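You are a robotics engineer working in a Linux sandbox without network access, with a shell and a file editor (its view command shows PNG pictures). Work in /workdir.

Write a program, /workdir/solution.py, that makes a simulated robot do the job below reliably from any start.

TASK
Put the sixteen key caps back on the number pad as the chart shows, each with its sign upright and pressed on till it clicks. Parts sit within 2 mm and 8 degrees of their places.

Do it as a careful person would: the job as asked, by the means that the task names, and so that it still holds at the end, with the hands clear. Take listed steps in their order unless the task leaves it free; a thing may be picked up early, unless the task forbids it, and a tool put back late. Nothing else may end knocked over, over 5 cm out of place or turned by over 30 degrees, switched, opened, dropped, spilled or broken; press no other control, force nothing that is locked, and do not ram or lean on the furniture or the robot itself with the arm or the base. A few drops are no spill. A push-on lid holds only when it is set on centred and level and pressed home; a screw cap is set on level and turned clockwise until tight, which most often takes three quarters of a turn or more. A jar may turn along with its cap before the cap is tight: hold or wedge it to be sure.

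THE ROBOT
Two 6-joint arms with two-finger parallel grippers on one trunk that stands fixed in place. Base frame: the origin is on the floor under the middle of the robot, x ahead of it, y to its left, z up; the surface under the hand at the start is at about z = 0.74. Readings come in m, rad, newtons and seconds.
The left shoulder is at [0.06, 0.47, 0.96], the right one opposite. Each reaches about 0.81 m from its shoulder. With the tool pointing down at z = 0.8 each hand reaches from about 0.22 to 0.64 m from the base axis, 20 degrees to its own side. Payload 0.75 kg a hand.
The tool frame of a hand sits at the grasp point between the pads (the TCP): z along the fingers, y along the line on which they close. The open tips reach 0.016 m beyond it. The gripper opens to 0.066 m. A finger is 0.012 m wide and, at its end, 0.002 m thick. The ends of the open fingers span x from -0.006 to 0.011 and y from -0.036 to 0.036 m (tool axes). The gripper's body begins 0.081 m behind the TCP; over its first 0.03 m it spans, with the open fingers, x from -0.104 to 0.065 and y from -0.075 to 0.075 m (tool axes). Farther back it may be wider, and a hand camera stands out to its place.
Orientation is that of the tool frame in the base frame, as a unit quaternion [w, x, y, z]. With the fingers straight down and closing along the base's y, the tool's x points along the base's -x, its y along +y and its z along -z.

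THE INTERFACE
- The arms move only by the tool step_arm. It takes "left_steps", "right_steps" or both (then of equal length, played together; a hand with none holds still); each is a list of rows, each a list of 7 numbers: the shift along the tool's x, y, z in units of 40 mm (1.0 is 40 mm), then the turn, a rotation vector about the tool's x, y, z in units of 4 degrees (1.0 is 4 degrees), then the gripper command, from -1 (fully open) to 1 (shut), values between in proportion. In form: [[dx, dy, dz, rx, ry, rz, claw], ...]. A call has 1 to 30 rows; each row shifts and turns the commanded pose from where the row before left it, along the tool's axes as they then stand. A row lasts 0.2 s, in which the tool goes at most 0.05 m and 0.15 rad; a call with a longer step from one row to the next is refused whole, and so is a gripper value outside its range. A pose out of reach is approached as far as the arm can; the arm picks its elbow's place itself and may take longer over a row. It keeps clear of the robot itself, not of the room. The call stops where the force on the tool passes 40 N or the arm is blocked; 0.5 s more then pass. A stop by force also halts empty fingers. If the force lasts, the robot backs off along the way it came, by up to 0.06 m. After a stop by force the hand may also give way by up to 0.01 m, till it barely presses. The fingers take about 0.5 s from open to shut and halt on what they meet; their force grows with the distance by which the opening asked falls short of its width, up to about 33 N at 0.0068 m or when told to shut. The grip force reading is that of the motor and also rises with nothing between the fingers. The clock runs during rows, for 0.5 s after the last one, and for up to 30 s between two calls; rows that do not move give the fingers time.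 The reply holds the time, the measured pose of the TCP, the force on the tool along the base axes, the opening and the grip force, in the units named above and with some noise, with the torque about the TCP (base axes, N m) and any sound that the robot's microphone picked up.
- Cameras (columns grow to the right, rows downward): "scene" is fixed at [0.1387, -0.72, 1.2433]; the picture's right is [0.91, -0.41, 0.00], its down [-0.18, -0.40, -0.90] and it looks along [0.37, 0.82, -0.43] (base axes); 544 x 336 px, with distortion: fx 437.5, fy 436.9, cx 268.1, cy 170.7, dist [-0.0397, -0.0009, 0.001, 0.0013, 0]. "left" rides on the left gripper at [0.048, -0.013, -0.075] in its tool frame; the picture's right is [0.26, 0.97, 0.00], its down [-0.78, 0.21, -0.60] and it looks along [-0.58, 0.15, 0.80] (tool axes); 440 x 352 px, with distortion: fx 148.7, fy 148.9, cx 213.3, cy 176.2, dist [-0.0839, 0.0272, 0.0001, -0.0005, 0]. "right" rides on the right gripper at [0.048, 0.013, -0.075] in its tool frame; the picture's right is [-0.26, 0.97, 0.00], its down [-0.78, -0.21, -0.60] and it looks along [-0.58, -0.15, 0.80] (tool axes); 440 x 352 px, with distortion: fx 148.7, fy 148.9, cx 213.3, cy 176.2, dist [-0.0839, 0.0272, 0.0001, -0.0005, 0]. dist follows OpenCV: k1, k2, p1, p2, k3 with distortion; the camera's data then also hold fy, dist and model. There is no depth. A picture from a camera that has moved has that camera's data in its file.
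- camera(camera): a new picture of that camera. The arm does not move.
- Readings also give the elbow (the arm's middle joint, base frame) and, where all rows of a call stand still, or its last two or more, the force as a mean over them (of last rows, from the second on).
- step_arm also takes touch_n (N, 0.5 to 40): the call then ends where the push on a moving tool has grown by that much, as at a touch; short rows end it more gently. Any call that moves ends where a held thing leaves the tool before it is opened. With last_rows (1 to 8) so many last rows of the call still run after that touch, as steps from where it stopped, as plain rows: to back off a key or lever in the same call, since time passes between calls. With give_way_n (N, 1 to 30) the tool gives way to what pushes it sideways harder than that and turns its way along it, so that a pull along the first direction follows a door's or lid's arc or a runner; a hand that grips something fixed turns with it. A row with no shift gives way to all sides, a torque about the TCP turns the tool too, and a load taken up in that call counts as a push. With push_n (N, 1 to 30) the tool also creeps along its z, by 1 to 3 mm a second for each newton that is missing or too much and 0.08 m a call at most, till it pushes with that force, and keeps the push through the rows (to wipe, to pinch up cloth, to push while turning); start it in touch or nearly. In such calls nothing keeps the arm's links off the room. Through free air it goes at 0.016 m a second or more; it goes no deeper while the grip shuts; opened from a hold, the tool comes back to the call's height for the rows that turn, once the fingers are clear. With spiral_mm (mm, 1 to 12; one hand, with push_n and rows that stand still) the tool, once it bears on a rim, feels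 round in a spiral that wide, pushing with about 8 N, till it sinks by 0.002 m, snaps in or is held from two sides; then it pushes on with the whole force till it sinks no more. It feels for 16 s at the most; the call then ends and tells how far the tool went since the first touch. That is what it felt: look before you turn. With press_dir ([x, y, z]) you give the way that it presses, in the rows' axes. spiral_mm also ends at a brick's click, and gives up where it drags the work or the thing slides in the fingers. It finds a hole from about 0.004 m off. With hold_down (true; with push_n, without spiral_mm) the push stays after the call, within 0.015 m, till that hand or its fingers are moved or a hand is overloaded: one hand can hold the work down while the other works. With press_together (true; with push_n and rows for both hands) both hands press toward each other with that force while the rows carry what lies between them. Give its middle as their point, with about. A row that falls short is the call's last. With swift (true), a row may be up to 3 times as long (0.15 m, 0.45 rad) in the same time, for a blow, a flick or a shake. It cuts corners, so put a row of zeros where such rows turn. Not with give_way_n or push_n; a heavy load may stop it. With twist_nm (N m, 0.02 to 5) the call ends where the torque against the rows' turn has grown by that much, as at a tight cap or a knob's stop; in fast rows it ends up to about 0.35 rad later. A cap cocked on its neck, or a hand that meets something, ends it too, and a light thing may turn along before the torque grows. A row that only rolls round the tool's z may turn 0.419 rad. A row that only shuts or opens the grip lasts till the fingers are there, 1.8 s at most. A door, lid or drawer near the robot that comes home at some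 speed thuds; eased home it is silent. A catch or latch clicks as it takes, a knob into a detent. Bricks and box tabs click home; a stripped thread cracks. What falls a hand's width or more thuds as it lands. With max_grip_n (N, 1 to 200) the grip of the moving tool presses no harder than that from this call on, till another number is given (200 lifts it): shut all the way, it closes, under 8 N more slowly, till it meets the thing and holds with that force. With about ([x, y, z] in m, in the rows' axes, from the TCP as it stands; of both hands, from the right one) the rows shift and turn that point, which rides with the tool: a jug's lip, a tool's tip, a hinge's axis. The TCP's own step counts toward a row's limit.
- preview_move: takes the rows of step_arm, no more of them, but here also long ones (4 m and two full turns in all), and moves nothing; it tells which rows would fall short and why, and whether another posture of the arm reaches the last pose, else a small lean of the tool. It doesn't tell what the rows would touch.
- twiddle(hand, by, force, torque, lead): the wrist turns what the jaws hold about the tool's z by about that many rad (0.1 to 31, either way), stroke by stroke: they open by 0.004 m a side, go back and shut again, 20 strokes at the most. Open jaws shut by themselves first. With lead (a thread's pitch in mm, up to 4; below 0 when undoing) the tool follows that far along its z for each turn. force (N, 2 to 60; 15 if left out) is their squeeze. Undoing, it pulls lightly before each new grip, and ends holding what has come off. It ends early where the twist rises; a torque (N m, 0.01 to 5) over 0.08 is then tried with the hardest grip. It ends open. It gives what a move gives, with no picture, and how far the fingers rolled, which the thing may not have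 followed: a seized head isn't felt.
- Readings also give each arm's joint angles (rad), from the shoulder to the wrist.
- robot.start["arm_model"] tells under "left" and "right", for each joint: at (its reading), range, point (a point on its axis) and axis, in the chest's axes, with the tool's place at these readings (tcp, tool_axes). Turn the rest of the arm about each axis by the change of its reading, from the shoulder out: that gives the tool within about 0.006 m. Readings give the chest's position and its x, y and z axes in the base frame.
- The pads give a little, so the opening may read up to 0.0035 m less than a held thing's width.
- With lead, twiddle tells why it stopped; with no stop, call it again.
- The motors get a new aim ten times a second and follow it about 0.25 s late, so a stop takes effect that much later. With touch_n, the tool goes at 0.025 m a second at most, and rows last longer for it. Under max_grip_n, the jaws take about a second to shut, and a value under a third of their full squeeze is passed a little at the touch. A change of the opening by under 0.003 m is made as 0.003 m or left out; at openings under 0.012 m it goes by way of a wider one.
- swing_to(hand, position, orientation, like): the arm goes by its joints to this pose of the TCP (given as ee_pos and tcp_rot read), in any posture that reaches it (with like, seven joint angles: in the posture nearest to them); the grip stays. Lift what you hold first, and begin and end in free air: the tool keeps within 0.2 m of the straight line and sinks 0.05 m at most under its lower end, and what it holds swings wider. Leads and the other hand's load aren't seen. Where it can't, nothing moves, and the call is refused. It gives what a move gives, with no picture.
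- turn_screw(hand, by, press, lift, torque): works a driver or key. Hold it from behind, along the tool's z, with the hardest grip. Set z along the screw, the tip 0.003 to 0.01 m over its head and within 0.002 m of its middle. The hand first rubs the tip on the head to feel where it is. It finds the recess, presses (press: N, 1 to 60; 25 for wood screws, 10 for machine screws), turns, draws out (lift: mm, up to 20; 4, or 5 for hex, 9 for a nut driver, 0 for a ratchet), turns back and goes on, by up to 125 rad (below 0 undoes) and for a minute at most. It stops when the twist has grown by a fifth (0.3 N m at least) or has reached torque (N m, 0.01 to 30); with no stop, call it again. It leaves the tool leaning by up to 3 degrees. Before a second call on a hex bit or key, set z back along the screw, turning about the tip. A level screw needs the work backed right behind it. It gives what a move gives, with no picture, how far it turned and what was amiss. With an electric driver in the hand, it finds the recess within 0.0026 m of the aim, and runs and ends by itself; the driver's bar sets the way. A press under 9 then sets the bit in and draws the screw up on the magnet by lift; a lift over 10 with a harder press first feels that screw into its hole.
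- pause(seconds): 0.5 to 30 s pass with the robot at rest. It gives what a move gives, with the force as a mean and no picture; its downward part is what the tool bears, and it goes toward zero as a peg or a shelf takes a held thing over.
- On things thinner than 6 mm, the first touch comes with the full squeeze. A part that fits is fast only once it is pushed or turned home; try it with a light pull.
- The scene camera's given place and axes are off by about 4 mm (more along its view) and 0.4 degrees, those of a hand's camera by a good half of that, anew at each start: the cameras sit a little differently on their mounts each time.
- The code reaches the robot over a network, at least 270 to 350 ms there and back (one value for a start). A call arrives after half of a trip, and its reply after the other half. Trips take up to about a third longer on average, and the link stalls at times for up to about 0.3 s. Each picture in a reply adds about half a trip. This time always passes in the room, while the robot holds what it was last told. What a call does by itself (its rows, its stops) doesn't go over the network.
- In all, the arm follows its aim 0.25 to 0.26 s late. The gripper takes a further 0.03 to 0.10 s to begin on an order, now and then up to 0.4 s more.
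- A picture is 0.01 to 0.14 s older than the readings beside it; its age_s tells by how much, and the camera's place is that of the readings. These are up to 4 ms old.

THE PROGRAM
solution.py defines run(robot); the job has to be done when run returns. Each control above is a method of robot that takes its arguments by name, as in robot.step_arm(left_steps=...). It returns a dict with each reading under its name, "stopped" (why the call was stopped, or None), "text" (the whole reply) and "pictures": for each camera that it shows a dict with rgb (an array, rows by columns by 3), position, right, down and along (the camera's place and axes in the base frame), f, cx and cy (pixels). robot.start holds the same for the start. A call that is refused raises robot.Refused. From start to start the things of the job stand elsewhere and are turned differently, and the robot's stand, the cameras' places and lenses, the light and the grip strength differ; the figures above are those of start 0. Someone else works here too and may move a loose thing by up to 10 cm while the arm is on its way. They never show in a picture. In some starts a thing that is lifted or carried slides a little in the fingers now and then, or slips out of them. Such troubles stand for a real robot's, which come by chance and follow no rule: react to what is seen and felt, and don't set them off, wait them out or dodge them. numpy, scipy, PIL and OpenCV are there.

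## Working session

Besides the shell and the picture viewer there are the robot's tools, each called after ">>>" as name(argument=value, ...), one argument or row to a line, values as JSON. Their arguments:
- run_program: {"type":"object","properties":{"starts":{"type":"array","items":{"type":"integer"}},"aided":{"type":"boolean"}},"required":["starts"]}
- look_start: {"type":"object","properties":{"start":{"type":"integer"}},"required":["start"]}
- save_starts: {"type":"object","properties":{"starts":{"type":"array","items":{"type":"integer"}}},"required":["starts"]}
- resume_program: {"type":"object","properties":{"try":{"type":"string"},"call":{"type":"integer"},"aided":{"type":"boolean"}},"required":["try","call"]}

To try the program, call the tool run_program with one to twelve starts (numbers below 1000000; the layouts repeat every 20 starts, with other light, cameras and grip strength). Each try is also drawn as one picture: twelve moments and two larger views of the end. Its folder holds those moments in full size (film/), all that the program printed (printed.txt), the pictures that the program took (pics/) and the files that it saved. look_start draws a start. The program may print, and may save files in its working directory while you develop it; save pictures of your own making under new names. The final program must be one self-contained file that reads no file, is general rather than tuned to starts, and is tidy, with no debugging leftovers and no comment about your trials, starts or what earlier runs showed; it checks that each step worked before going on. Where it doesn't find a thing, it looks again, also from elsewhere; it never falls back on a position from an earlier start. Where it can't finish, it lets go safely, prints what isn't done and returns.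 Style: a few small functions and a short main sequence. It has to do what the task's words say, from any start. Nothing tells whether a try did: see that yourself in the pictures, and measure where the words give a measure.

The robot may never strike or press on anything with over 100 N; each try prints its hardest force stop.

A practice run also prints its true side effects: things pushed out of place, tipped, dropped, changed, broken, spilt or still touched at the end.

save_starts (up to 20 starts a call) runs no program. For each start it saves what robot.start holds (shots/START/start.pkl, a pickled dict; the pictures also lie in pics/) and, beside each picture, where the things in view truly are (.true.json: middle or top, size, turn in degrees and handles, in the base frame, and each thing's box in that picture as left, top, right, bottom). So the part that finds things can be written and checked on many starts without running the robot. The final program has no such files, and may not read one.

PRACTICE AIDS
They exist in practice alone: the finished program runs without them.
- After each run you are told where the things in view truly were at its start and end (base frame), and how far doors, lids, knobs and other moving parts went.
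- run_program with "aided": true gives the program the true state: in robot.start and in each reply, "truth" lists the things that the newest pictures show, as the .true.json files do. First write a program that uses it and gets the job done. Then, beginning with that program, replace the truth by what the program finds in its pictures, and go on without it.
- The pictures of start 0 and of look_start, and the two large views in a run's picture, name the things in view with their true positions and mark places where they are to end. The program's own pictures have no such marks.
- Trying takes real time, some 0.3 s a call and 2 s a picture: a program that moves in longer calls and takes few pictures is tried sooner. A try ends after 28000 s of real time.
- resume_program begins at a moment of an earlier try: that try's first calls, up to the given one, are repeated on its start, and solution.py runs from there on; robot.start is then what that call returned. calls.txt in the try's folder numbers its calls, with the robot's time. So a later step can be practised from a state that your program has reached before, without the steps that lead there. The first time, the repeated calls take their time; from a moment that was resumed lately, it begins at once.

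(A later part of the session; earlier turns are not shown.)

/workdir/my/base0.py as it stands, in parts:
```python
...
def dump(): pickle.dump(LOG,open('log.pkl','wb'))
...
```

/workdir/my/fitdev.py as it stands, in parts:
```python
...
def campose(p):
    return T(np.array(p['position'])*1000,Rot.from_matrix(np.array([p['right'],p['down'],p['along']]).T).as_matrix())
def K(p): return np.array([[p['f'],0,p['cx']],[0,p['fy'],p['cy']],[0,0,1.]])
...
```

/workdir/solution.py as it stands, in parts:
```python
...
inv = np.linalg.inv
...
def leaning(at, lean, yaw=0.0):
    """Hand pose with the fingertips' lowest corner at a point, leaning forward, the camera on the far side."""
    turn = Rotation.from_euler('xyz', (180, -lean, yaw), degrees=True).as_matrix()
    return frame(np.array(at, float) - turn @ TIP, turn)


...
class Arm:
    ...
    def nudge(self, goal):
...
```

```bash
cd /workdir; mkdir -p my/old; cp my/vis.py my/arm.py my/old/; cat > my/vis.py <<'E'
"""Puts the loose key caps back on the number pad.

Lengths are in mm. Poses are 4 x 4 matrices in the pad's frame: the origin on the mat under the pad's middle,
x toward the Num row, z up. A cap's own frame lies in the middle of its top, with x the way its sign stands.
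"""
import functools
import itertools

import cv2
import numpy as np
from numpy.linalg import inv, norm
from scipy.optimize import linear_sum_assignment
from scipy.spatial.transform import Rotation

# The chart: each key's row and column, the keys of double length, and the signs as strokes in tenths of a mm.
CHART = {'Num': (0, 0), '/': (0, 1), '*': (0, 2), '-': (0, 3), '7': (1, 0), '8': (1, 1), '9': (1, 2),
         '+': (1.5, 3), '4': (2, 0), '5': (2, 1), '6': (2, 2), '1': (3, 0), '2': (3, 1), '3': (3, 2),
         'Enter': (3.5, 3), '0': (4, 0.5), 'Del': (4, 2)}
UNITS = {key: (1, 1) for key in CHART} | {'+': (2, 1), 'Enter': (2, 1), '0': (1, 2)}
SIGNS = {
    '/': '-10,-46 9,49',
    '*': '0,17 0,32|-15,20 0,17 15,20|-10,2 0,17 10,2',
    '-': '-7,5 6,5',
    '+': '-35,5 31,4|-2,-30 -2,39',
    '1': '-23,29 3,39 3,-36|-25,-42 28,-41',
    '2': '-27,26 -15,41 9,42 23,28 16,8 -12,-16 -28,-37 28,-39',
    '3': '-29,23 -12,38 10,38 23,24 12,3 -9,-4|9,-8 22,-15 23,-35 3,-44 -19,-40 -29,-24',
    '4': '32,-21 -36,-18 13,47 15,-46',
    '5': '25,42 -22,41 -25,2 3,9 21,1 24,-27 8,-41 -15,-40 -30,-26',
    '6': '24,32 5,44 -17,36 -26,7 -20,-30 -1,-41 20,-33 25,-7 12,8 -7,6 -19,-1',
    '7': '-31,40 27,39 0,-8 -11,-48',
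    '8': '-12,9 -26,17 -23,36 0,44 21,33 19,14 5,4 -22,-4 -29,-30 -4,-43 21,-34 23,-12 9,-2',
    '9': '-26,-27 -6,-40 14,-33 25,-6 20,34 1,45 -22,37 -25,8 -11,-4 7,-3 20,5',
    '0': '-4,47 -22,34 -26,-2 -20,-31 -1,-39 16,-31 23,1 19,33 4,46',
    'Del': '-48,22 -49,-18 -21,-18 -10,3 -22,21 -49,21|24,-6 30,2 13,11 0,-5 12,-18 26,-19|48,29 47,-22',
    'Enter': '-58,0 55,0'}

# Sizes of the parts.
PITCH, CAP_FOOT, CAP_TOP, CAP_HEIGHT = 19.05, 18.0, 14.5, 10.0
PLATE, HOUSING, STEM, SEATED = 12.5, 17.0, 23.1, 29.8
CASE, HOLDER = np.array([103.3, 84.4]), np.array([118.0, 99.0])

# How a block's edges show in a picture: its outline in one of three ways, its top's rim, both, or not at all.
BRIGHT, DARK, RED, TOP, CAP, PLAIN = range(6)
FACES = np.array([(4, 5, 6, 7), (0, 1, 5, 4), (1, 2, 6, 5), (2, 3, 7, 6), (3, 0, 4, 7), (3, 2, 1, 0)])
BESIDE = np.array([(1, 2, 3, 4), (5, 2, 0, 4), (5, 3, 0, 1), (5, 4, 0, 2), (5, 1, 0, 3), (3, 2, 1, 4)])

# In the tool frame: the fingertips' lowest corner, and hulls round one half of the shut gripper.
TIP = np.array([-1.1, 0, 16])
GRIPPER = [np.array(hull, float) for hull in (
    [(9, 0, 16), (-1, 0, 16), (9, 2, 16), (-1, 2, 16), (20, 0, -35), (20, 22, -35), (-30, 0, -40), (-30, 28, -40)],
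    [(24, 0, -45), (24, 26, -45), (20, 0, -35), (20, 22, -35), (25, 0, -60), (25, 40, -60), (-30, 40, -60), (-30, 0, -60)],
    [(-30, 0, -40), (-30, 28, -40), (-30, 60, -75), (-60, 60, -75), (-60, -33, -75), (-40, -33, -75), (20, 40, -75)])]


# ---------------------------------------------------------------- geometry

def frame(at=(0, 0, 0), turn=(0, 0, 0)):
    pose = np.eye(4)
    pose[:3, :3] = turn if np.ndim(turn) == 2 else Rotation.from_rotvec(turn).as_matrix()
    pose[:3, 3] = at
    return pose


def yawed(degrees, at=(0, 0, 0)):
    return frame(at, (0, 0, np.radians(degrees)))


def up(height):
    return frame((0, 0, height))


def twist(pose):
    return np.r_[pose[:3, 3], Rotation.from_matrix(pose[:3, :3]).as_rotvec()]


def gap(goal, pose):
    return np.r_[(goal - pose)[:3, 3], twist(goal @ inv(pose))[3:]]


def between(start, goal, share):
    step = gap(goal, start) * share
    return frame(start[:3, 3] + step[:3], frame(turn=step[3:])[:3, :3] @ start[:3, :3])


def moved(pose, points):
    return np.asarray(points, float) @ pose[:3, :3].T + pose[:3, 3]


def leaning(at, lean, yaw=0):
    """Hand pose with the fingertips' lowest corner at a point, leaning forward, the camera on the far side."""
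    turn = Rotation.from_euler('xyz', (180, -lean, yaw), degrees=True).as_matrix()
    return frame(np.array(at, float) - turn @ TIP, turn)


def seat(key, height=SEATED):
    row, column = CHART[key]
    return frame(((2 - row) * PITCH, (1.5 - column) * PITCH, height))


def block(at, low, high, foot, top=None):
    square = np.array([(1, 1), (-1, 1), (-1, -1), (1, -1)]) / 2
    return np.vstack([np.c_[square * size + at, [z] * 4] for size, z in ((foot, low), (foot if top is None else top, high))])


def cap_block(units):
    extra = (np.array(units) - 1) * PITCH
    return block((0, 0), -CAP_HEIGHT, 0, extra + CAP_FOOT, extra + CAP_TOP)


def pad_blocks(mounted):
    parts = [(block((0, 0), 0, PLATE - 0.1, CASE), PLAIN), (block((0, 0), PLATE - 0.1, PLATE, CASE - 8), BRIGHT)]
    for corner, size in itertools.product(((1, 1), (-1, 1), (-1, -1), (1, -1)), ((5, 17.6), (17.6, 5))):
        parts.append((block((HOLDER - size) / 2 * corner, 0, 4.9, size), BRIGHT))
    for key in CHART:
        at = seat(key)[:2, 3]
        if key in mounted:
            parts.append((moved(seat(key), cap_block(UNITS[key])), TOP))
        else:
            parts += [(block(at, PLATE, HOUSING, 14.1, 11.3), DARK), (block(at, HOUSING, STEM, 5, 5.9), RED)]
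    return parts


def finger_blocks(opening):
    return [(np.vstack([block((1.95, side * (opening / 2 + 7.8)), -12, 0, (25.3, 10.55))[:4],
                        block((3.85, side * (opening / 2 + 0.93)), 0, 16, (9.85, 1.86))[4:]]), DARK) for side in (1, -1)]


# ---------------------------------------------------------------- pictures

class View:
    """A hand camera's picture; place is the camera's pose, and hidden marks what the gripper covers."""

    def __init__(self, picture):
        self.rgb = picture['rgb'].astype(np.float32)
        self.lens = np.array([[picture['f'], 0, picture['cx']], [0, picture['fy'], picture['cy']], [0, 0, 1]])
        self.dist = np.array(picture['dist'], float)
        axes = Rotation.from_matrix(np.array([picture[name] for name in ('right', 'down', 'along')]).T)
        self.place = frame(np.array(picture['position']) * 1000, axes.as_matrix())
        r, g, _ = cv2.split(self.rgb)
        self.layers = {BRIGHT: g, DARK: -g, RED: r - g, TOP: np.maximum(r, g), CAP: np.maximum(r, g)}
        self.hidden = np.zeros(r.shape, np.uint8)

    def pixels(self, points):
        x, y = np.moveaxis(points[..., :2] / np.maximum(points[..., 2:], 5), -1, 0)
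        k1, k2, p1, p2, _ = self.dist
        r2 = np.minimum(x * x + y * y, 9)
        gain = 1 + k1 * r2 + k2 * r2 * r2
        bent = np.stack([x * gain + 2 * p1 * x * y + p2 * (r2 + 2 * x * x), y * gain + 2 * p2 * x * y + p1 * (r2 + 2 * y * y)], -1)
        return bent * self.lens.diagonal()[:2] + self.lens[:2, 2]

    def on_level(self, pixels, height):
        flat = cv2.undistortPointsIter(pixels.reshape(-1, 1, 2), self.lens, self.dist, None, None, (3, 30, 1e-6))[:, 0]
        rays = np.c_[flat, np.ones(len(flat))] @ self.place[:3, :3].T
        return self.place[:3, 3] + rays * ((height - self.place[2, 3]) / np.minimum(rays[:, 2], -1e-3))[:, None]

    def paint(self, canvas, points, value, rim):
        hull = cv2.convexHull(np.round(self.pixels(points)).astype(np.int32))
        cv2.fillConvexPoly(canvas, hull, value)
        cv2.polylines(canvas, [hull], True, value, rim)

    def patch(self, pose, span):
        """The picture resampled on a square in a pose's xy plane (x up, y to the left), and where that is in sight."""
        x, y = np.meshgrid(span[::-1], span[::-1], indexing='ij')
        points = moved(inv(self.place) @ pose, np.stack([x, y, 0 * x], -1))
        pixels = self.pixels(points).astype(np.float32)
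        hidden = cv2.remap(self.hidden, pixels, None, cv2.INTER_NEAREST, borderValue=255)
        return sample(self.rgb, pixels), (hidden == 0) & (norm(points[..., :2], axis=-1) < 1.5 * points[..., 2])


def sample(layer, pixels):
    return cv2.remap(layer, pixels.astype(np.float32), None, cv2.INTER_CUBIC, borderMode=cv2.BORDER_REPLICATE)


def visible_edges(view, parts, pose):
    """Points on a body's edges that the camera should see, the edges' ways there, and how they show."""
    body = np.array([corners for corners, _ in parts])
    corners = moved(pose, body)
    quads, pixels = corners[:, FACES], view.pixels(corners)
    facing = (np.cross(quads[:, :, 1] - quads[:, :, 0], quads[:, :, 2] - quads[:, :, 1]) * quads[:, :, 0]).sum(-1) < 0
    cover, found = np.zeros_like(view.hidden), []
    for rank, i in enumerate(sorted(range(len(parts)), key=lambda i: (body[i, 4, 2], -norm(corners[i].mean(0))))):
        view.paint(cover, corners[i], rank, 3)
        kind = parts[i][1]
        for face, side in itertools.product(np.nonzero(facing[i, :5])[0], range(4)):
            rim, outline = face == 0 and kind in (TOP, CAP), not facing[i, BESIDE[face, side]] and kind not in (TOP, PLAIN)
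            a, b = FACES[face, side], FACES[face, (side + 1) % 4]
            length = min(norm(pixels[i, a] - pixels[i, b]), 300)
            count = (rim or outline) * int(length / (2.2 if rim or kind != CAP else 4.4))
            found += [(i, a, b, (1.5 + (length - 3) * (n + 0.5) / count) / length, kind, rank) for n in range(count)]
    i, a, b, share, kinds, ranks = np.array(found).reshape(-1, 6).T
    i, a, b = (index.astype(int) for index in (i, a, b))
    along = body[i, b] - body[i, a]
    points = body[i, a] + share[:, None] * along
    cover = np.pad(np.maximum(cover, view.hidden)[4:-4, 4:-4], 4, constant_values=255)
    u, v = np.round(view.pixels(moved(pose, points))).clip(0, np.array(cover.shape[::-1]) - 1).astype(int).T
    seen = cover[v, u] <= ranks
    return points[seen], (along / norm(along, axis=1, keepdims=True))[seen], kinds[seen]


def inward(view, pose, points, along):
    at = view.pixels(moved(pose, points))
    way = view.pixels(moved(pose, points + 0.1 * along)) - at
    return at, way[:, ::-1] * (1, -1) / norm(way, axis=1, keepdims=True)


def slopes(view, kinds, at, normal, offsets):
    where = at[:, None] + offsets
    out = np.zeros(where.shape[:2])
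    for kind in np.unique(kinds):
        own = kinds == kind
        half = 0.6 * normal[own, None]
        out[own] = sample(view.layers[kind], where[own] + half) - sample(view.layers[kind], where[own] - half)
    return out


def nearest_edges(view, kinds, at, normal, reach):
    steps = np.arange(-reach - 0.5, reach + 0.51, 0.25)
    slope = slopes(view, kinds, at, normal, steps[:, None] * normal[:, None])
    peak = (slope[:, 1:-1] >= slope[:, 2:]) & (slope[:, 1:-1] > slope[:, :-2])
    merit = peak * slope[:, 1:-1] * np.exp(-0.5 * (steps[1:-1] / reach) ** 2)
    best = merit.argmax(1) + 1
    before, top, after = (slope[np.arange(len(at)), best + k] for k in (-1, 0, 1))
    offset = steps[best] + 0.125 * (after - before) / np.maximum(2 * top - before - after, 1e-3)
    return np.clip(offset, -reach - 1, reach + 1), np.clip(merit.max(1) / 30 - 0.15, 0, 1)


def track(view, parts, guess, spread, search=4, least=10):
    """Fit a body's pose to the picture's edges. Spread is how far the guess may be off; also gives the share that fit."""
    start = inv(view.place) @ guess
    pose, bloom = start.copy(), 0.0
    nudges = [frame(nudge[:3], nudge[3:]) for nudge in np.eye(6) * 1e-3]
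    stiff = 1 / np.r_[spread, 0.3] ** 2
    for reach in (None, 2.5, 2, 1.5, 1.2):
        points, along, kinds = visible_edges(view, parts, pose)
        if len(points) < least:
            return guess, 0.0
        at, normal = inward(view, pose, points, along)
        if reach is None:
            grid = np.mgrid[-search:search + 1, -search:search + 1].reshape(2, -1).T
            merit = np.tanh(slopes(view, kinds, at, normal, grid) / 60).clip(-0.2).sum(0)
            pose[:2, 3] += grid[merit.argmax()] * np.median(moved(pose, points)[:, 2]) / view.lens[0, 0]
            continue
        offset, trust = nearest_edges(view, kinds, at, normal, reach)
        rates = np.array([((view.pixels(moved(pose @ nudge, points)) - at) * normal).sum(1) * 1e3 for nudge in nudges] + [np.ones(len(at))])
        drift, step = np.r_[twist(inv(start) @ pose), 0], np.r_[np.zeros(6), bloom]
        for _ in range(6):
            weight = trust / (1 + ((offset - step @ rates) / (0.3 * reach)) ** 2) / 0.36
            step = np.linalg.solve(rates * weight @ rates.T + np.diag(stiff), rates @ (weight * offset) - stiff * drift)
        pose, bloom = pose @ frame(step[:3], step[3:6]), step[6]
    track.last = (kinds, at, normal, offset - step @ rates, trust, bloom)  #dev
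    return view.place @ pose, float(np.mean((abs(offset - step @ rates) < 0.7) & (trust > 0.1)))


def find_pad(view, table):
    """Rough pose of the bare pad, from the pattern of its red stems."""
    r, g, b = cv2.split(view.rgb)
    red = cv2.GaussianBlur(r - g - abs(g - b), (0, 0), 1.2)
    red -= cv2.GaussianBlur(red, (0, 0), 4).clip(0)
    _, _, stats, spots = cv2.connectedComponentsWithStats((red > 0.3 * np.sort(red.ravel())[-40]).astype(np.uint8))
    spots = spots[(stats[:, 4] >= 4) & (stats[:, 4] < 250)][:80]
    if len(spots) < 13:
        return None
    seen = view.on_level(spots, table + STEM)[:, :2] @ (1, 1j)
    anchor = seen[(abs(seen[:, None] - seen) < 40).sum(1).argmax()]
    stems = np.array([seat(key, STEM - 1)[:3, 3] for key in SIGNS])
    pattern = stems[:, :2] @ (1, 1j)
    turns = np.outer(np.exp(1j * np.radians(np.arange(0, 360, 4))), np.arange(0.8, 1.25, 0.05)).ravel()
    misses = abs((anchor + turns[:, None, None] * (pattern - pattern[:, None])).reshape(-1, len(stems), 1) - seen)
    best = misses[np.exp(-(misses.min(2) / 4) ** 2).sum(1).argmax()]
    hit = best.min(1) < 5
    if hit.sum() < 13:
        return None
    _, turn, at = cv2.solvePnP(stems[hit], spots[best.argmin(1)[hit]], view.lens, view.dist, flags=cv2.SOLVEPNP_SQPNP)
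    return view.place @ frame(at.ravel(), turn.ravel())


def bright_spots(view):
    """Rough poses and units of the cap-sized bright spots on the mat."""
    span = np.arange(-150, 151)
    image, seen = view.patch(frame((*view.place[:2, 3], 0.7 * CAP_HEIGHT)), span)
    light = image.max(-1).clip(0, 255).astype(np.uint8)
    ground = np.median(light[seen])
    light[~seen] = ground
    bright = (light > 1.3 * np.maximum(cv2.medianBlur(light, 61), 0.8 * ground)).astype(np.uint8)
    cv2.drawContours(bright, cv2.findContours(bright, cv2.RETR_EXTERNAL, cv2.CHAIN_APPROX_SIMPLE)[0], -1, 1, -1)
    bright = cv2.morphologyEx(bright, cv2.MORPH_OPEN, cv2.getStructuringElement(cv2.MORPH_ELLIPSE, (9, 9)))
    count, labels, stats, middles = cv2.connectedComponentsWithStats(bright)
    smooth = cv2.GaussianBlur(light.astype(np.float32), (0, 0), 0.8)
    slope = cv2.Scharr(smooth, -1, 0, 1) + 1j * cv2.Scharr(smooth, -1, 1, 0)
    for label in range(1, count):
        own = (labels == label).astype(np.uint8)
        rim = cv2.morphologyEx(own, cv2.MORPH_GRADIENT, np.ones((5, 5))) > 0
        at = view.place[:2, 3] + span[-1] - middles[label][::-1]
        if 130 < stats[label, 4] < 1200 and seen[rim].all() and (abs(at) > CASE / 2 + 5).any():
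            turn = np.angle((slope[rim] ** 4 / (abs(slope[rim]) + 1) ** 3).sum()) / 4
            sizes = np.ptp((np.argwhere(own) @ (1, 1j) * np.exp(-1j * turn)).view(float).reshape(-1, 2), axis=0)
            yield frame((*at, CAP_HEIGHT), (0, 0, turn)), (1, 1) if sizes.max() < 31 else (2, 1) if sizes[0] > sizes[1] else (1, 2)


def standard(images):
    """Square images as unit vectors, less their mean and their slope."""
    side = images.shape[-1]
    plane = np.linalg.qr(np.c_[np.ones(side * side), np.mgrid[:side, :side].reshape(2, -1).T])[0]
    flat = images.reshape(*images.shape[:-2], -1)
    flat = flat - flat @ plane @ plane.T
    return flat / (norm(flat, axis=-1, keepdims=True) + 1e-9)


@functools.cache
def sign_images(key):
    """A key's sign in its four quarter turns, each from sharp to blurred."""
    span = np.arange(-17, 18) / 3
    lines = [[complex(*map(int, point.split(','))) / 10 for point in line.split()] for line in SIGNS[key].split('|')]
    dots = np.concatenate([np.linspace(a, b, round(abs(b - a) * 8), endpoint=False) for line in lines for a, b in zip(line, line[1:])])
    far = abs((span - 1j * span[:, None])[..., None] - dots)
    drawn = [np.exp(-0.5 * (far / blur) ** 2).sum(-1) for blur in (0.55, 0.8, 1.05)]
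    return standard(np.array([[np.rot90(image, quarter) for image in drawn] for quarter in range(4)]))


def read_sign(view, pose, units):
    """How well a cap's top shows each key's sign (rows) in each quarter turn (columns), up to 1; None if it is hidden."""
    image, seen = view.patch(pose, np.arange(-19, 20) / 3)
    if seen.mean() < 0.95:
        return None
    shifted = standard(np.lib.stride_tricks.sliding_window_view(-image[..., 1], (35, 35))).reshape(25, -1)
    fitting = [[UNITS[key] == units[::(-1) ** quarter] for quarter in range(4)] for key in SIGNS]
    return np.where(fitting, [(sign_images(key) @ shifted.T).max((1, 2)) for key in SIGNS], -1)
E
cat > my/arm.py <<'E'


# ---------------------------------------------------------------- the arms

POSTURE = np.array([0.8, 0.7, 1.3, -0.4, 0.8, -2.1])  # joints of a hand that leans forward with its camera ahead
STIFFNESS = np.array([100, 280, 200, 50, 90, 10])  # N m per rad
READY = np.array([3, 12, 2.5, 6, 8, 8]) / 1000  # how readily each joint makes a small correction, rad
TABLE = 745


class Trouble(Exception):
    """A step did not work out."""


class Arm:
    """One arm, moved in the pad's frame. Pictures of the pad keep its joints' zero offsets up to date."""

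    def __init__(self, robot, side):
        self.robot, self.side = robot, side
        model = robot.start['arm_model'][side]
        chest = frame(np.array(robot.start['chest position']) * 1000, np.array(robot.start['chest axes']).T)
        self.used = np.any(model['axis'], axis=1)
        axes = np.array(model['axis'])[self.used] @ chest[:3, :3].T
        self.axes, self.points = axes / norm(axes, axis=1, keepdims=True), moved(chest, np.array(model['point'])[self.used] * 1000)
        self.rest, self.limits = np.array(model['at'])[self.used], np.array(model['range'])[self.used]
        self.rest_pose = chest @ frame(np.array(model['tcp']) * 1000, Rotation.from_matrix(np.array(model['tool_axes']).T).as_matrix())
        self.offsets, self.pad = np.zeros(6), np.eye(4)
        self.doubt = np.diag(np.r_[0.015, 0.01, 0.01, 0.04, 0.04, 0.06, 30, 30, 10, 0.3] ** 2)
        self.aim, self.claw, self.clicked, self.looks = None, -1.0, False, 0
        self.mount, self.camera = np.eye(4), None
        self.take(robot.start)

    def chain(self, joints):
        """The tool's pose in the base frame at these joint angles, and its Jacobian."""
        pose, axes, points = np.eye(4), [], []
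        for axis, point, angle in zip(self.axes, self.points, joints - self.rest):
            axes.append(pose[:3, :3] @ axis)
            points.append(moved(pose, point))
            turn = cv2.Rodrigues(axis * angle)[0]
            pose = pose @ frame(point - turn @ point, turn)
        pose = pose @ self.rest_pose
        return pose, np.hstack([np.cross(axes, pose[:3, 3] - points), axes]).T

    def solve(self, goal, joints):
        for _ in range(40):
            pose, jacobian = self.chain(joints)
            step = np.linalg.lstsq(jacobian, gap(goal, pose), rcond=None)[0]
            joints = joints + step * min(1, 0.3 / (abs(step).max() + 1e-9))
            if abs(step).max() < 1e-4:
                return joints
        raise Trouble('a pose is out of reach')

    def joints_for(self, goal, near):
        return self.solve(self.pad @ goal, near + self.offsets) - self.offsets

    def reaches(self, *goals):
        """Whether the arm gets to these poses with room to spare, neither stretched out nor with a straight wrist."""
        try:
            joints = np.array([self.joints_for(goal, POSTURE) for goal in goals])
        except Trouble:
            return False
        least, most = np.maximum(self.limits[:, 0] + 0.15, (-9, -9, 0.5, -1.7, 0.2, -9)), np.minimum(self.limits[:, 1] - 0.15, (9, 9, 9, 1.7, 9, 9))
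        return bool(((least < joints) & (joints < most)).all())

    @property
    def pose(self):
        return inv(self.pad) @ self.chain(self.joints + self.offsets)[0]

    def take(self, reply):
        w, x, y, z = reply[self.side + '_tcp_rot']
        self.read = frame(np.array(reply[self.side + '_ee_pos']) * 1000, Rotation.from_quat((x, y, z, w)).as_matrix())
        self.joints = self.solve(self.read, np.array(reply[self.side + '_joint angles'])[self.used])
        self.opening = reply[self.side + '_opening'] * 1000
        self.force = reply[self.side + '_contact_force'][2]  #dev
        self.clicked |= any(sound in str(reply.get('heard')) for sound in ('snap', 'click'))
        if reply.get('stopped'):
            self.aim = None
            raise Trouble(reply['stopped'])

    def ahead(self, joints, way):
        """The joints' aims that bring them to rest at these angles, against gravity and friction, coming this way."""
        lever = -self.chain(joints)[1][2, 1]
        rising, falling = np.array([(-4.5, 8.5, 0, -0.5, -2, -6), (4.5, 5 + 0.053 * lever, 18, 6, 4, 6)]) / 1000
        return joints - (rising + falling) / 2 - way * (rising - falling) / 2

    def swing(self, joints):
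        aim = self.chain(joints)[0]
        x, y, z, w = Rotation.from_matrix(aim[:3, :3]).as_quat()
        reply = self.robot.swing_to(hand=self.side, position=(aim[:3, 3] / 1000).tolist(), orientation=[w, x, y, z],
                                    like=np.insert(joints, np.argmin(self.used), 0).tolist())
        self.aim = joints
        self.take(reply)

    def send(self, *aims):
        if self.aim is None:
            self.swing(self.ahead(self.joints, 0))
        rows, last = [], self.chain(self.aim)[0]
        for aim in aims:
            start, goal = last, self.chain(aim)[0]
            parts = int(max(norm(gap(goal, start)[:3]) / 48, norm(gap(goal, start)[3:]) / 0.14)) + 1
            for part in range(parts):
                reached = between(start, goal, (part + 1) / parts)
                step, last = twist(inv(last) @ reached), reached
                rows.append([*(step[:3] / 40).tolist(), *(np.degrees(step[3:]) / 4).tolist(), self.claw])
        self.aim = aims[-1]
        for first in range(0, len(rows), 30):
            self.take(self.robot.step_arm(**{self.side + '_steps': rows[first:first + 30]}))

    def go(self, *goals):
        """Move along straight lines through these poses, slowing toward each."""
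        start, joints, aims = self.pose, self.joints, []
        for goal in goals:
            count = int(max(norm(gap(goal, start)[:3]) / 25, norm(gap(goal, start)[3:]) / 0.09)) + 2
            first = joints
            for share in np.sin(np.linspace(0, np.pi / 2, count + 1)[1:]):
                last, joints = joints, self.joints_for(between(start, goal, share), joints)
                aims.append(self.ahead(joints, np.sign(joints - last) * np.clip(abs(joints - first) / 0.0015, 0, 1)))
            start = goal
        self.send(*aims)
        note('go', self.side, miss=gap(goal, self.pose)[:3], dq=(joints - first) * 1000, err=(self.joints - joints) * 1000, lag=(self.joints - self.aim) * 1000, q=joints)  #dev

    def correction(self, goal, point):
        """Aims for a small move that puts a point of the tool where the goal has it, sparing the joints that stick most."""
        pose, jacobian = self.chain(self.joints + self.offsets)
        goal = self.pad @ goal
        jacobian[:3] += np.cross(jacobian[3:].T, pose[:3, :3] @ point).T
        error = np.r_[moved(goal, point) - moved(pose, point), gap(goal, pose)[3:]]
        weights = 1 / np.array([0.1, 0.1, 0.2, 0.012, 0.012, 0.012]) ** 2
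        step = np.linalg.solve(jacobian.T * weights @ jacobian + np.diag(READY ** -2), jacobian.T @ (weights * error))
        way = np.where(abs(step) > 0.0005, np.sign(step), 0)
        aim = self.ahead(self.joints + step, way)
        self.step = step  #dev
        return np.where(way * (self.aim + step - aim) > 0, self.aim + step, aim)

    def settle(self, goal, point, slack):
        """Correct in free air till a point of the tool is within the slack (x, y, z) of where the goal has it."""
        for _ in range(8):
            if norm((moved(goal, point) - moved(self.pose, point)) / slack) < 1:
                return
            before = self.joints  #dev
            self.swing(self.correction(goal, point))
            note('go', 'nudge', miss=moved(goal, point) - moved(self.pose, point), dq=self.step * 1000, err=(self.joints - before - self.step) * 1000, lag=(self.joints - self.aim) * 1000, q=self.joints)  #dev

    def bearing(self, newtons):
        """How much farther the joints must aim to bear straight down with this force."""
        return -self.chain(self.joints)[1][2] * newtons / 1000 / STIFFNESS

    def jaws(self, opening, now=True):
        self.claw = float(np.clip(1 - opening / 33, -1, 1))
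        if now:
            self.send(self.ahead(self.joints, 0))

    def picture(self):
        reply = self.robot.camera(camera=self.side)
        view = View(reply['pictures'][self.side])
        self.looks += 1
        self.mount = between(self.mount, inv(self.read) @ view.place, 1 / self.looks)
        self.joints = self.solve(view.place @ inv(self.mount), self.joints)
        view.place = self.pose @ (self.mount if self.camera is None else self.camera)
        return view

    def learn(self, view, pad):
        """Update the joints' zero offsets and the pad's place from the pad's pose in a picture (a Kalman step)."""
        pose, jacobian = self.chain(self.joints + self.offsets)
        seen = self.pad @ inv(pad) @ self.pose
        shift = np.vstack([np.c_[np.eye(3), np.cross((0, 0, 1), (seen - self.pad)[:3, 3])], np.diag((0, 0, 0, 1))[1:]])
        rates = np.hstack([jacobian, -shift])
        self.doubt += np.diag(np.r_[[0.001] * 6, [0.4] * 3, 0] ** 2)
        gain = self.doubt @ rates.T @ inv(rates @ self.doubt @ rates.T + np.diag(np.r_[[0.25] * 3, 0.005, 0.005, 0.003] ** 2))
        change = gain @ gap(seen, pose)
        self.doubt -= gain @ rates @ self.doubt
        self.offsets += change[:6]
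        self.pad = frame(change[6:9]) @ self.pad @ frame(turn=(0, 0, change[9]))
        view.place = self.pose @ self.camera

    def look(self, mounted, held=None):
        """Take a picture, mark what the gripper and the held cap hide, and take bearings from the pad."""
        view = self.picture()
        for hull, side in itertools.product(GRIPPER, (1, -1)):
            view.paint(view.hidden, moved(inv(self.camera), (hull + (0, self.opening / 2, 0)) * (1, side, 1)), 255, 3)
        if held is not None:
            view.paint(view.hidden, moved(inv(self.camera), held), 255, 7)
        pad, fit = track(view, pad_blocks(mounted), np.eye(4), (4, 4, 3, 0.02, 0.02, 0.02), search=5, least=150)
        note('pad', quiet=True, d=deg(twist(pad)), fit=fit, n=len(track.last[0]))  #dev
        if fit > 0.6:
            self.learn(view, pad)
        LOG.append(('view', self.side, dict(place=view.place, camera=self.camera, opening=self.opening, mounted=set(mounted), held=held, q=fit)))  #dev
        return view

    def park(self):
        side = np.sign(self.points[0, 1])
        goal = inv(self.pad) @ leaning((370, 270 * side, TABLE + 130), 5)
        if self.camera is None:
            self.swing(self.joints_for(goal, POSTURE))
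        elif norm(gap(goal, self.pose)[:3]) > 30:
            self.go(up(max(0, TRAVEL - moved(self.pose, TIP)[2])) @ self.pose, goal)

    def calibrate(self):
        """Find where the camera sits, from the fingers in its picture, then find the pad."""
        side, fingers = np.sign(self.points[0, 1]), 0
        for x, y, z in ((370, 60, 140), (330, 120, 130), (400, 0, 170), (340, 200, 150), (430, 100, 190), (400, -60, 120)):
            self.swing(self.joints_for(leaning((x, y * side, TABLE + z), 25), POSTURE))
            view = self.picture()
            dark, view.layers[DARK] = view.layers[DARK], -view.rgb[..., 0] - view.rgb[..., 1]
            tool, fit = track(view, finger_blocks(self.opening), self.pose, (3, 3, 3, 0.003, 0.003, 0.003), search=8)
            if fit > fingers:
                fingers, self.camera = fit, inv(tool) @ view.place
            note('fingers', d=deg(twist(inv(self.pose) @ tool)), fit=fit)  #dev
            view.place, view.layers[DARK] = self.pose @ self.camera, dark
            pad = find_pad(view, TABLE) if fingers > 0.8 else None
            if pad is not None:
                pad, fit = track(view, pad_blocks({'Num'}), pad, (10, 10, 8, 0.05, 0.05, 0.05), search=6)
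                note('pad', w=deg(twist(pad)), fit=fit)  #dev
                if fit > 0.7:
                    self.pad = frame(pad[:3, 3], (0, 0, twist(pad)[5]))
                    return self.learn(view, inv(self.pad) @ pad)
        self.camera = None
        raise Trouble(f'the {self.side} hand does not find the pad')
E
cat > my/job.py <<'E'


# ---------------------------------------------------------------- the loose caps

TRAVEL = 44  # height of the fingertips between places
DEPTH = 4.5  # how far the fingertips reach down a cap's sides
LOOKOUTS = [(-100, -130), (-35, -140), (-100, 130), (-35, 140), (30, -110), (30, 120), (-140, -40), (-140, 60), (20, 0),
            (-140, -210), (-140, 210), (0, -215), (0, 215), (-190, -130), (-190, 130)]
SPOTS = [(-85, y) for y in (25, 0, 50, -25, 75, -50)] + [(x, y) for y in (-90, 90, -130, 130) for x in (-35, 35, -85, 0)]


class Cap:
    """A loose cap: where it was last seen, and the mean of what its sign looked like."""

    def __init__(self, pose, units):
        self.pose, self.units, self.scores, self.weight = pose, units, np.zeros((len(SIGNS), 4)), 1e-9

    def follow(self, view):
        """Find the cap near its known place, and read its sign; False if it is not there."""
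        pose, fit = track(view, [(cap_block(self.units), CAP)], self.pose, (4, 4, 0.3, 0.003, 0.003, 0.15))
        scores = read_sign(view, pose, self.units)
        self.fit = fit  #dev
        if fit < 0.55:
            return False
        self.pose = frame((*pose[:2, 3], CAP_HEIGHT), (0, 0, twist(pose)[5]))
        if scores is not None:
            weight = scores.max() ** 8 * (100 / norm((pose - view.place)[:3, 3])) ** 4
            self.weight += weight
            self.scores += (scores - self.scores) * weight / self.weight
        return True

    def merits(self):
        """The scores with a small bonus for standing upright, which tells a 6 from a 9."""
        return self.scores + 0.05 * np.cos(twist(self.pose)[5] + np.arange(4) * np.pi / 2)

    def upright(self, key):
        return self.pose @ yawed(90 * self.merits()[list(SIGNS).index(key)].argmax())


def update_caps(caps, view):
    """Follow the known caps that are in sight, forget those that are gone, and add new ones."""
    for cap in list(caps):
        near = norm((cap.pose - view.place)[:2, 3]) < 130
        if near and view.patch(cap.pose, np.arange(-11, 12, 2))[1].all() and not cap.follow(view):
            note('forget', at=cap.pose[:2, 3], fit=cap.fit)  #dev
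            caps.remove(cap)
    for pose, units in bright_spots(view):
        cap = Cap(pose, units)
        if all(norm((pose - other.pose)[:2, 3]) > 14 for other in caps) and cap.follow(view) and cap.fit > 0.55:
            caps.append(cap)


def name_caps(caps, keys):
    """Share the keys out among the caps by their signs; an unclear sign counts only when no cap is missing."""
    if not caps:
        return {}
    merits = np.array([cap.merits().max(1) for cap in caps])
    wanted = merits[:, [list(SIGNS).index(key) for key in keys]]
    pairs = zip(*linear_sum_assignment((wanted - 0.3).clip(0), maximize=True))
    return {keys[k]: caps[c] for c, k in pairs if wanted[c, k] > (0.35 if len(caps) == len(keys) else max(0.75, merits[c].max() - 0.04))}


def clearance(points, blocks):
    """The least distance from points to blocks, each given with its pose and taken as its bounding box."""
    least = 99
    for pose, corners in blocks:
        local = moved(inv(pose), points)
        least = min(least, norm(np.maximum(corners.min(0) - local, local - corners.max(0)).clip(0), axis=1).min())
    return least


def finger_points(hand, opening):
    corners = np.array([corners for corners, _ in finger_blocks(opening)])
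    return moved(hand, np.linspace(corners[:, :4], corners[:, 4:], 12).reshape(-1, 3))


class Grip:
    """A way to hold a cap: by which arm, turned by how many quarters from its sign, and leaning how far."""

    def __init__(self, arm, key, quarter, lean):
        self.arm, self.key, self.turn, self.lean = arm, key, yawed(90 * quarter), lean
        self.units = UNITS[key][::(-1) ** quarter]
        self.width = np.ptp(cap_block(self.units)[:, 1])
        self.cap = inv(leaning((-1, 0, -DEPTH), lean))  # the cap, turned like the hand, in the tool frame

    def hand(self, cap):
        """The hand's pose that has the held cap at this pose."""
        return cap @ self.turn @ inv(self.cap)

    def reaches(self, cap):
        return self.arm.reaches(self.hand(cap), up(TRAVEL + DEPTH - cap[2, 3]) @ self.hand(cap))

    def opening(self, cap, blocks):
        """The widest fair opening at which the fingers round a cap at this pose clear all else, or None."""
        fair = (self.width + spare for spare in (14, 9, 5))
        return next((wide for wide in fair if clearance(finger_points(self.hand(cap), wide), blocks) > (wide - self.width) / 4), None)


# ---------------------------------------------------------------- the job

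class Job:
    def __init__(self, robot):
        self.arms = [Arm(robot, 'right'), Arm(robot, 'left')]
        self.mounted, self.caps, self.grip = {'Num'}, [], None

    @property
    def missing(self):
        return [key for key in CHART if key not in self.mounted]

    def prepare(self):
        for arm in self.arms:
            self.make_room(arm)
            arm.calibrate()

    def make_room(self, arm):
        for other in self.arms:
            if other is not arm:
                other.park()

    def travel(self, arm, goal, *then):
        """Rise, cross over at the travel height, and go on to any further poses."""
        self.make_room(arm)
        rise = TRAVEL - moved(arm.pose, TIP)[2]
        arm.go(*[up(rise) @ arm.pose] * int(rise > 5), up(max(0, TRAVEL - moved(goal, TIP)[2])) @ goal, *then)

    def look(self, arm):
        view = arm.look(self.mounted)
        update_caps(self.caps, view)
        return view

    def survey(self, keys):
        """Look over the mat from one place after another, till the caps of these keys are found."""
        for x, y in LOOKOUTS:
            if set(keys) <= set(name_caps(self.caps, self.missing)):
                return
            views = itertools.product(self.arms[::1 if y < 50 else -1], (leaning((x, y, TRAVEL), lean) for lean in (30, 20, 40, 10)))
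            arm, goal = next(((arm, goal) for arm, goal in views if arm.reaches(goal)), (None, None))
            if arm:
                arm.jaws(60, now=False)
                self.travel(arm, goal)
                self.look(arm)
                note('survey', x, y, ' '.join(name_caps(self.caps, self.missing)), len(self.caps))  #dev

    def obstacles(self, key):
        own = name_caps(self.caps, self.missing).get(key)
        return ([(np.eye(4), corners) for corners, _ in pad_blocks(self.mounted)]
                + [(cap.pose, cap_block(cap.units)) for cap in self.caps if cap is not own])

    def grips(self, key, cap, blocks):
        """Grips that can take a cap at this pose, the plainest first, each with the pose to aim at and the opening."""
        for quarter, lean, skew, arm in itertools.product((0, 1, 3, 2), (30, 25, 35, 20, 40, 12, 50), (0, -8, 8, -16, 16), self.arms):
            grip, aimed = Grip(arm, key, quarter, lean), cap @ yawed(skew)
            if abs(skew) <= 16 * (3 - max(UNITS[key])) / 2 and grip.reaches(aimed) and (opening := grip.opening(aimed, blocks)):
                yield grip, aimed, opening

    def plan(self, key, cap):
        """A grip that takes the cap to its seat, or else one that takes it to a better place on the mat, and that place."""
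        blocks, few = self.obstacles(key), 12
        options = list(itertools.islice(self.grips(key, cap, blocks), few))
        for grip, aimed, opening in options:
            if grip.lean <= 40 and grip.reaches(seat(key)):
                return grip, aimed, opening, None
        for grip, aimed, opening in options:
            if (spot := self.free_spot(grip, blocks)) is not None and norm(gap(spot, cap) / (30, 30, 30, 1, 1, 0.3)) > 1:
                return grip, aimed, opening, spot
        raise Trouble('no grip is free and in reach')

    def free_spot(self, grip, blocks):
        for yaw, at in itertools.product((0, -30, 30, -60, 60, -90, 90), SPOTS):
            spot = yawed(yaw, (*at, CAP_HEIGHT))
            roomy = clearance(moved(spot, cap_block(UNITS[grip.key])), blocks) > 10
            if roomy and grip.opening(spot, blocks) and grip.reaches(spot):
                return spot
        return None

    def approach(self, key):
        """Bring a hand over the key's cap till a fresh look shows it there; gives the plan for it."""
        for _ in range(5):
            self.survey([key])
            cap = name_caps(self.caps, self.missing).get(key)
            if cap is None:
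                break
            expected = cap.upright(key)
            grip, aimed, _, _ = self.plan(key, expected)
            grip.arm.jaws(grip.width + 30, now=False)
            self.travel(grip.arm, grip.hand(aimed @ grip.turn @ frame((-12, 0, 0)) @ inv(grip.turn)))
            self.look(grip.arm)
            if name_caps(self.caps, self.missing).get(key) is cap:
                plan = self.plan(key, cap.upright(key))
                note('cap', key, d=deg(gap(cap.upright(key), expected)), at=deg(twist(cap.upright(key))), fit=cap.fit, score=cap.scores[list(SIGNS).index(key)].max(), arm=plan[0].arm.side, lean=plan[0].lean)  #dev
                if plan[0].arm is grip.arm:
                    return cap, *plan
        raise Trouble('its cap is not found')

    def pick(self, cap, grip, aimed, opening):
        arm, goal = grip.arm, grip.hand(aimed)
        arm.jaws(opening, now=False)
        arm.go(up(DEPTH + 12) @ goal, up(1) @ goal)
        arm.settle(goal, TIP, (1.2, 1.5, 0.7))
        arm.jaws(0)
        self.caps.remove(cap)
        self.grip = grip
        hand = inv(aimed @ grip.turn) @ arm.pose
        x, _, z = moved(hand, TIP)
        grip.cap = inv(leaning((x, 0, z), np.degrees(np.arcsin(hand[0, 2]))))
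        note('shut', opening=arm.opening, tip=moved(hand, TIP), width=grip.width)  #dev
        self.check_hold(grip)
        arm.go(up(TRAVEL - moved(arm.pose, TIP)[2]) @ arm.pose)
        self.see_held(grip)

    def check_hold(self, grip):
        if not -7 < grip.arm.opening - grip.width < 2:
            raise Trouble('the fingers do not hold the cap')

    def see_held(self, grip):
        """Check that the cap is in the fingers, and measure how it sits there."""
        arm, body = grip.arm, cap_block(grip.units)
        self.check_hold(grip)
        view = arm.look(self.mounted, moved(grip.cap, body))
        view.hidden[:] = 0
        nearer = finger_blocks(arm.opening)[int(arm.camera[1, 3] < 0)][0]
        view.paint(view.hidden, moved(inv(arm.camera), nearer), 255, 3)
        pose, fit = track(view, [(body, TOP)], arm.pose @ grip.cap, (1.5, 0.15, 0.3, 0.01, 0.05, 0.02), search=2)
        note('held', d=deg(twist(inv(arm.pose @ grip.cap) @ pose)), fit=fit, opening=arm.opening)  #dev
        if fit < 0.6:
            raise Trouble('the cap has shifted in the fingers')
        grip.cap = inv(arm.pose) @ pose

    def put_down(self, grip, spot):
        arm, point = grip.arm, grip.cap[:3, 3]
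        self.travel(arm, grip.hand(spot), up(5) @ grip.hand(spot))
        arm.settle(up(3) @ grip.hand(spot), point, (3, 3, 1.5))
        arm.send(arm.correction(up(-1) @ grip.hand(spot), point))
        note('down', at=deg(gap(arm.pose @ grip.cap, spot)), F=arm.force)  #dev
        self.let_go(grip, 8)
        self.caps.append(Cap(spot, UNITS[grip.key]))
        self.look(arm)

    def let_go(self, grip, spare):
        arm, self.grip = grip.arm, None
        arm.jaws(grip.width + spare)
        lifted = up(max(10, TRAVEL - moved(arm.pose, TIP)[2])) @ arm.pose
        arm.go(lifted)
        arm.jaws(grip.width + 30, now=False)
        arm.go(frame(-12 * lifted[:3, 2] * (1, 1, 0) / np.sin(np.radians(grip.lean))) @ lifted)

    def mount(self, grip):
        """Set the held cap on its stem and press till it clicks."""
        arm, key, hover = grip.arm, grip.key, STEM + CAP_HEIGHT + 3.5
        self.travel(arm, grip.hand(seat(key)), grip.hand(seat(key, hover + 1)))
        arm.clicked = False
        for attempt in range(5):
            self.see_held(grip)
            point = moved(grip.cap, (0, 0, -CAP_HEIGHT))
            offset = frame((*OFFSET(key, attempt), 0))  #dev
            arm.settle(offset @ grip.hand(seat(key, hover)), point, (0.5, 0.5, 1.2))
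            start = moved(arm.pose, point) - seat(key, 0)[:3, 3]  #dev
            aim = arm.correction(offset @ grip.hand(seat(key, SEATED + 1)), point)
            for newtons in (0, 5, 11, 20):
                arm.send(aim + arm.bearing(newtons))
                height = moved(arm.pose, point)[2] + CAP_HEIGHT
                note('press', key, newtons, start=start, at=moved(arm.pose, point) - seat(key, -CAP_HEIGHT)[:3, 3], F=arm.force, clicked=arm.clicked)  #dev
                if arm.clicked or height > SEATED + 2.8 + (newtons == 0):
                    break
            if arm.clicked:
                self.mounted.add(key)
                return self.let_go(grip, 0)
            arm.go(grip.hand(seat(key, hover + 1)))
        raise Trouble('the cap does not go onto its stem')

    def seated(self, view, key):
        pose, fit = track(view, [(cap_block(UNITS[key]), TOP)], seat(key), (2, 2, 0.3, 0.01, 0.01, 0.1), search=2)
        scores = read_sign(view, pose, UNITS[key])
        note('seated', key, d=deg(gap(pose, seat(key))), fit=fit, score=None if scores is None else scores[list(SIGNS).index(key)])  #dev
        return fit > 0.5 and norm(gap(pose, seat(key))[:2]) < 2

    def fit_key(self, key):
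        """Take the key's cap to its seat, by way of a nearer place on the mat if need be."""
        for _ in range(4):
            cap, grip, aimed, opening, spot = self.approach(key)
            self.pick(cap, grip, aimed, opening)
            if spot is None:
                self.mount(grip)
                self.seated(self.look(grip.arm), key)
                return
            self.put_down(grip, spot)

    def recover(self):
        """After trouble: lay down what is held, open the hand and lift it."""
        grip = self.grip
        if grip is None:
            return
        try:
            self.check_hold(grip)
            self.put_down(grip, self.free_spot(grip, self.obstacles(grip.key)))
        except Trouble:
            self.let_go(grip, 8)
            self.look(grip.arm)


def main(robot):
    job = Job(robot)
    job.prepare()
    job.survey(job.missing)
    for key in KEYS:
        if key in job.missing:
            try:
                job.fit_key(key)
            except Trouble as trouble:
                print(f'Key {key}: {trouble}')
                job.recover()
    for arm in job.arms:
        arm.park()
    print('Not done:', ' '.join(job.missing))
E
cat > my/spy.py <<'E'


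import pickle as _pickle, time as _time
np.set_printoptions(precision=2, suppress=True, linewidth=200)
LOG = []
KEYS = list(SIGNS)
OFFSET = lambda key, attempt: (0, 0)


def note(*words, quiet=False, **values):
    LOG.append(('note', words, values))
    if words[0] != 'go' and not quiet:
        with open('notes.txt', 'a') as f:
            print('[%d]' % Spy.calls, *words, *(f'{k}={np.round(v, 2) if not isinstance(v, (str, type(None), bool)) else v}' for k, v in values.items()), file=f)


def deg(x):
    return np.r_[x[:3], np.degrees(x[3:])]


class Spy:
    calls = 0

    def __init__(self, robot):
        self.robot, self.start, self.Refused = robot, robot.start, robot.Refused
        LOG.append(('start', {}, self.strip(robot.start)))

    def strip(self, reply):
        out = dict(reply)
        out['pictures'] = {c: {**p, 'rgb': cv2.imencode('.png', p['rgb'])[1]} for c, p in reply['pictures'].items()}
        return out

    def __getattr__(self, name):
        def call(**args):
            try:
                reply = getattr(self.robot, name)(**args)
            except self.Refused as e:
                note('REFUSED', name, str(e))
                raise
            Spy.calls += 1
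            LOG.append((name, args, self.strip(reply)))
            extra = {k: v for k, v in reply.items() if not k.startswith(('left', 'right', 'chest', 'time', 'text', 'pictures', 'taken', 'truth')) and v}
            if extra and extra != {'heard': 'snap'}:
                note('REPLY', name, str(extra))
            return reply
        return call


def run(robot):
    t0 = _time.time()
    try:
        main(Spy(robot))
    finally:
        _pickle.dump(LOG, open('log.pkl', 'wb'))
        print('real', round(_time.time() - t0), 'cpu', round(_time.process_time()))
E
cat > my/rep.py <<'E'
import sys; sys.path.insert(0,'/workdir/my')
from dev import *
for _f in ('vis','arm','job','spy'): exec(open(f'/workdir/my/{_f}.py').read())
def note(*w,quiet=False,**v):
    if not quiet and w[0]!='go': print(*w,*(f'{k}={np.round(x, 2) if not isinstance(x, (str, type(None), bool)) else x}' for k,x in v.items()))
def unpack(r):
    r=dict(r); r['pictures']={c:{**p,'rgb':cv2.imdecode(p['rgb'],1)} for c,p in r['pictures'].items()}; return r
class Fake:
    def __init__(s,start): s.start=unpack(start)
def load(path): return pickle.load(open(path+'/log.pkl','rb'))
def views(path):
    out=[]; n=0
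    for e in load(path):
        n+=e[0] in('camera','step_arm','swing_to','pause')
        if e[0]=='camera': pic=e[2]
        if e[0]=='view':
            v=View(unpack(pic)['pictures'][e[1]]); I=e[2]; v.place=I['place']; v.side=e[1]; v.info=I; v.call=n
            cam=I['camera'] if 'camera' in I else inv(I['tool']); v.camera=cam
            for hull, side in itertools.product(GRIPPER, (1, -1)): v.paint(v.hidden, moved(inv(cam), (hull + (0, I['opening'] / 2, 0)) * (1, side, 1)), 255, 3)
            out.append(v)
    return out
TRUE={'/':(.582,.093,-94),'*':(.520,-.192,-85),'-':(.452,.038,-77),'+':(.455,.092,-85),'7':(.454,-.2465,-81),'8':(.522,.143,-85),'9':(.521,.042,-93),'4':(.587,-.191,-100),'5':(.452,.145,-79),'6':(.517,-.247,-94),'1':(.457,-.194,-86),'2':(.523,-.142,-79),'3':(.453,-.141,-80),'0':(.5175,.096,-90),'Del':(.584,.043,-91),'Enter':(.586,-.142,-96)}
TRUE={k:np.array([x*1000-520,y*1000+50,a+90]) for k,(x,y,a) in TRUE.items()}
def who(at):
    k=min(TRUE,key=lambda k:np.hypot(*(TRUE[k][:2]-at[:2]))); return k if np.hypot(*(TRUE[k][:2]-at[:2]))<9 else None
E
python3 - <<'E'
exec(open('/workdir/my/rep.py').read())
for s in (0,2,5,7,8,10,11):
    caps=[]; t=time.time(); n=[]
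    for v in views(f'runs/011_start{s}'):
        update_caps(caps,v); N=name_caps(caps,list(SIGNS)); n.append((len(caps),len(N),sum(who(c.pose[:2,3])!=k for k,c in N.items())))
    print(s,round(time.time()-t,1),n)
    print('   ',[(k,round(np.degrees(twist(c.upright(k))[5])-TRUE[k][2])) for k,c in N.items() if abs(np.degrees(twist(c.upright(k))[5])-TRUE[k][2])>2])
job=Job(Fake(load('runs/011_start0')[0][2])); job.caps=caps
for a in job.arms: a.pad=frame((520,-50,748))
for k in SIGNS:
    t=time.time(); g,aimed,op,spot=job.plan(k,N[k].upright(k)); print(k,g.arm.side,g.lean,round(np.degrees(twist(g.turn)[5])),round(np.degrees(gap(aimed,N[k].upright(k))[5])),op,None if spot is None else deg(twist(spot)),round(time.time()-t,1),g.arm.joints_for(g.hand(aimed),POSTURE))
E
```

```text
0 3.4 [(6, 5, 0), (8, 6, 1), (8, 5, 0), (9, 7, 1), (9, 7, 1), (9, 7, 1), (9, 7, 1), (9, 7, 1), (10, 8, 1), (15, 13, 0), (16, 15, 0), (16, 15, 0), (16, 15, 0), (16, 15, 0), (16, 15, 0), (16, 15, 0), (16, 15, 0), (16, 15, 0)]
    []
2 3.3 [(5, 4, 0), (8, 7, 1), (8, 7, 1), (9, 8, 1), (9, 8, 1), (9, 8, 1), (9, 8, 1), (9, 8, 1), (10, 9, 1), (15, 13, 1), (16, 15, 2), (16, 15, 2), (16, 15, 2), (16, 15, 0), (16, 15, 0), (16, 15, 0), (16, 15, 0), (16, 15, 0)]
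    []
5 3.0 [(7, 6, 0), (10, 9, 0), (10, 9, 0), (10, 9, 0), (10, 9, 0), (10, 9, 0), (10, 9, 0), (10, 9, 0), (10, 9, 0), (15, 13, 0), (16, 15, 0), (16, 15, 0), (16, 15, 0), (16, 15, 0), (16, 15, 0), (16, 15, 0), (16, 15, 0), (16, 15, 0)]
    []
forget at=[   0.47 -141.36] fit=0.0
7 3.3 [(7, 5, 0), (8, 6, 0), (9, 7, 0), (10, 8, 0), (10, 8, 0), (10, 8, 0), (10, 8, 0), (9, 7, 0), (9, 7, 0), (14, 12, 0), (15, 13, 0), (15, 13, 0), (15, 14, 0), (15, 14, 0), (15, 14, 0), (15, 14, 0), (15, 14, 0), (15, 14, 0)]
    []
8 3.0 [(5, 4, 0), (7, 6, 0), (8, 7, 0), (9, 8, 0), (9, 8, 0), (9, 8, 0), (9, 8, 0), (9, 8, 0), (10, 9, 0), (15, 13, 0), (16, 15, 0), (16, 15, 0), (16, 15, 0), (16, 15, 0), (16, 15, 0), (16, 15, 0), (16, 15, 0), (16, 15, 0)]
    []
forget at=[54.95 38.93] fit=0.44
10 2.7 [(7, 6, 1), (9, 8, 2), (10, 9, 2), (11, 10, 2), (11, 10, 2), (11, 10, 2), (11, 10, 2), (11, 10, 2), (11, 10, 2), (16, 14, 2), (17, 15, 2), (17, 15, 2), (17, 15, 0), (16, 15, 0), (16, 15, 0), (16, 15, 0), (16, 15, 0), (16, 15, 0)]
    []
11 3.1 [(4, 3, 1), (6, 4, 1), (8, 6, 1), (9, 7, 1), (9, 7, 1), (9, 7, 1), (9, 7, 1), (9, 7, 1), (10, 8, 1), (14, 11, 0), (15, 12, 0), (15, 12, 0), (16, 15, 2), (16, 15, 2), (16, 15, 2), (16, 15, 2), (16, 15, 0), (16, 15, 0)]
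    []
/ left 30 0 0 32.0 [-85.  25.  10.   0.   0.   0.] 1.4 [ 0.73  1.01  1.01 -0.47  0.76 -2.19]
* right 30 0 0 32.0 None 0.7 [ 0.65  0.68  1.69 -0.73  0.41 -1.95]
- right 30 0 0 32.0 None 0.2 [ 1.04  1.04  0.95 -0.51  0.85 -2.04]Traceback (most recent call last):
  File "<stdin>", line 11, in <module>
  File "<string>", line 166, in plan
Trouble: no grip is free and in reach
```

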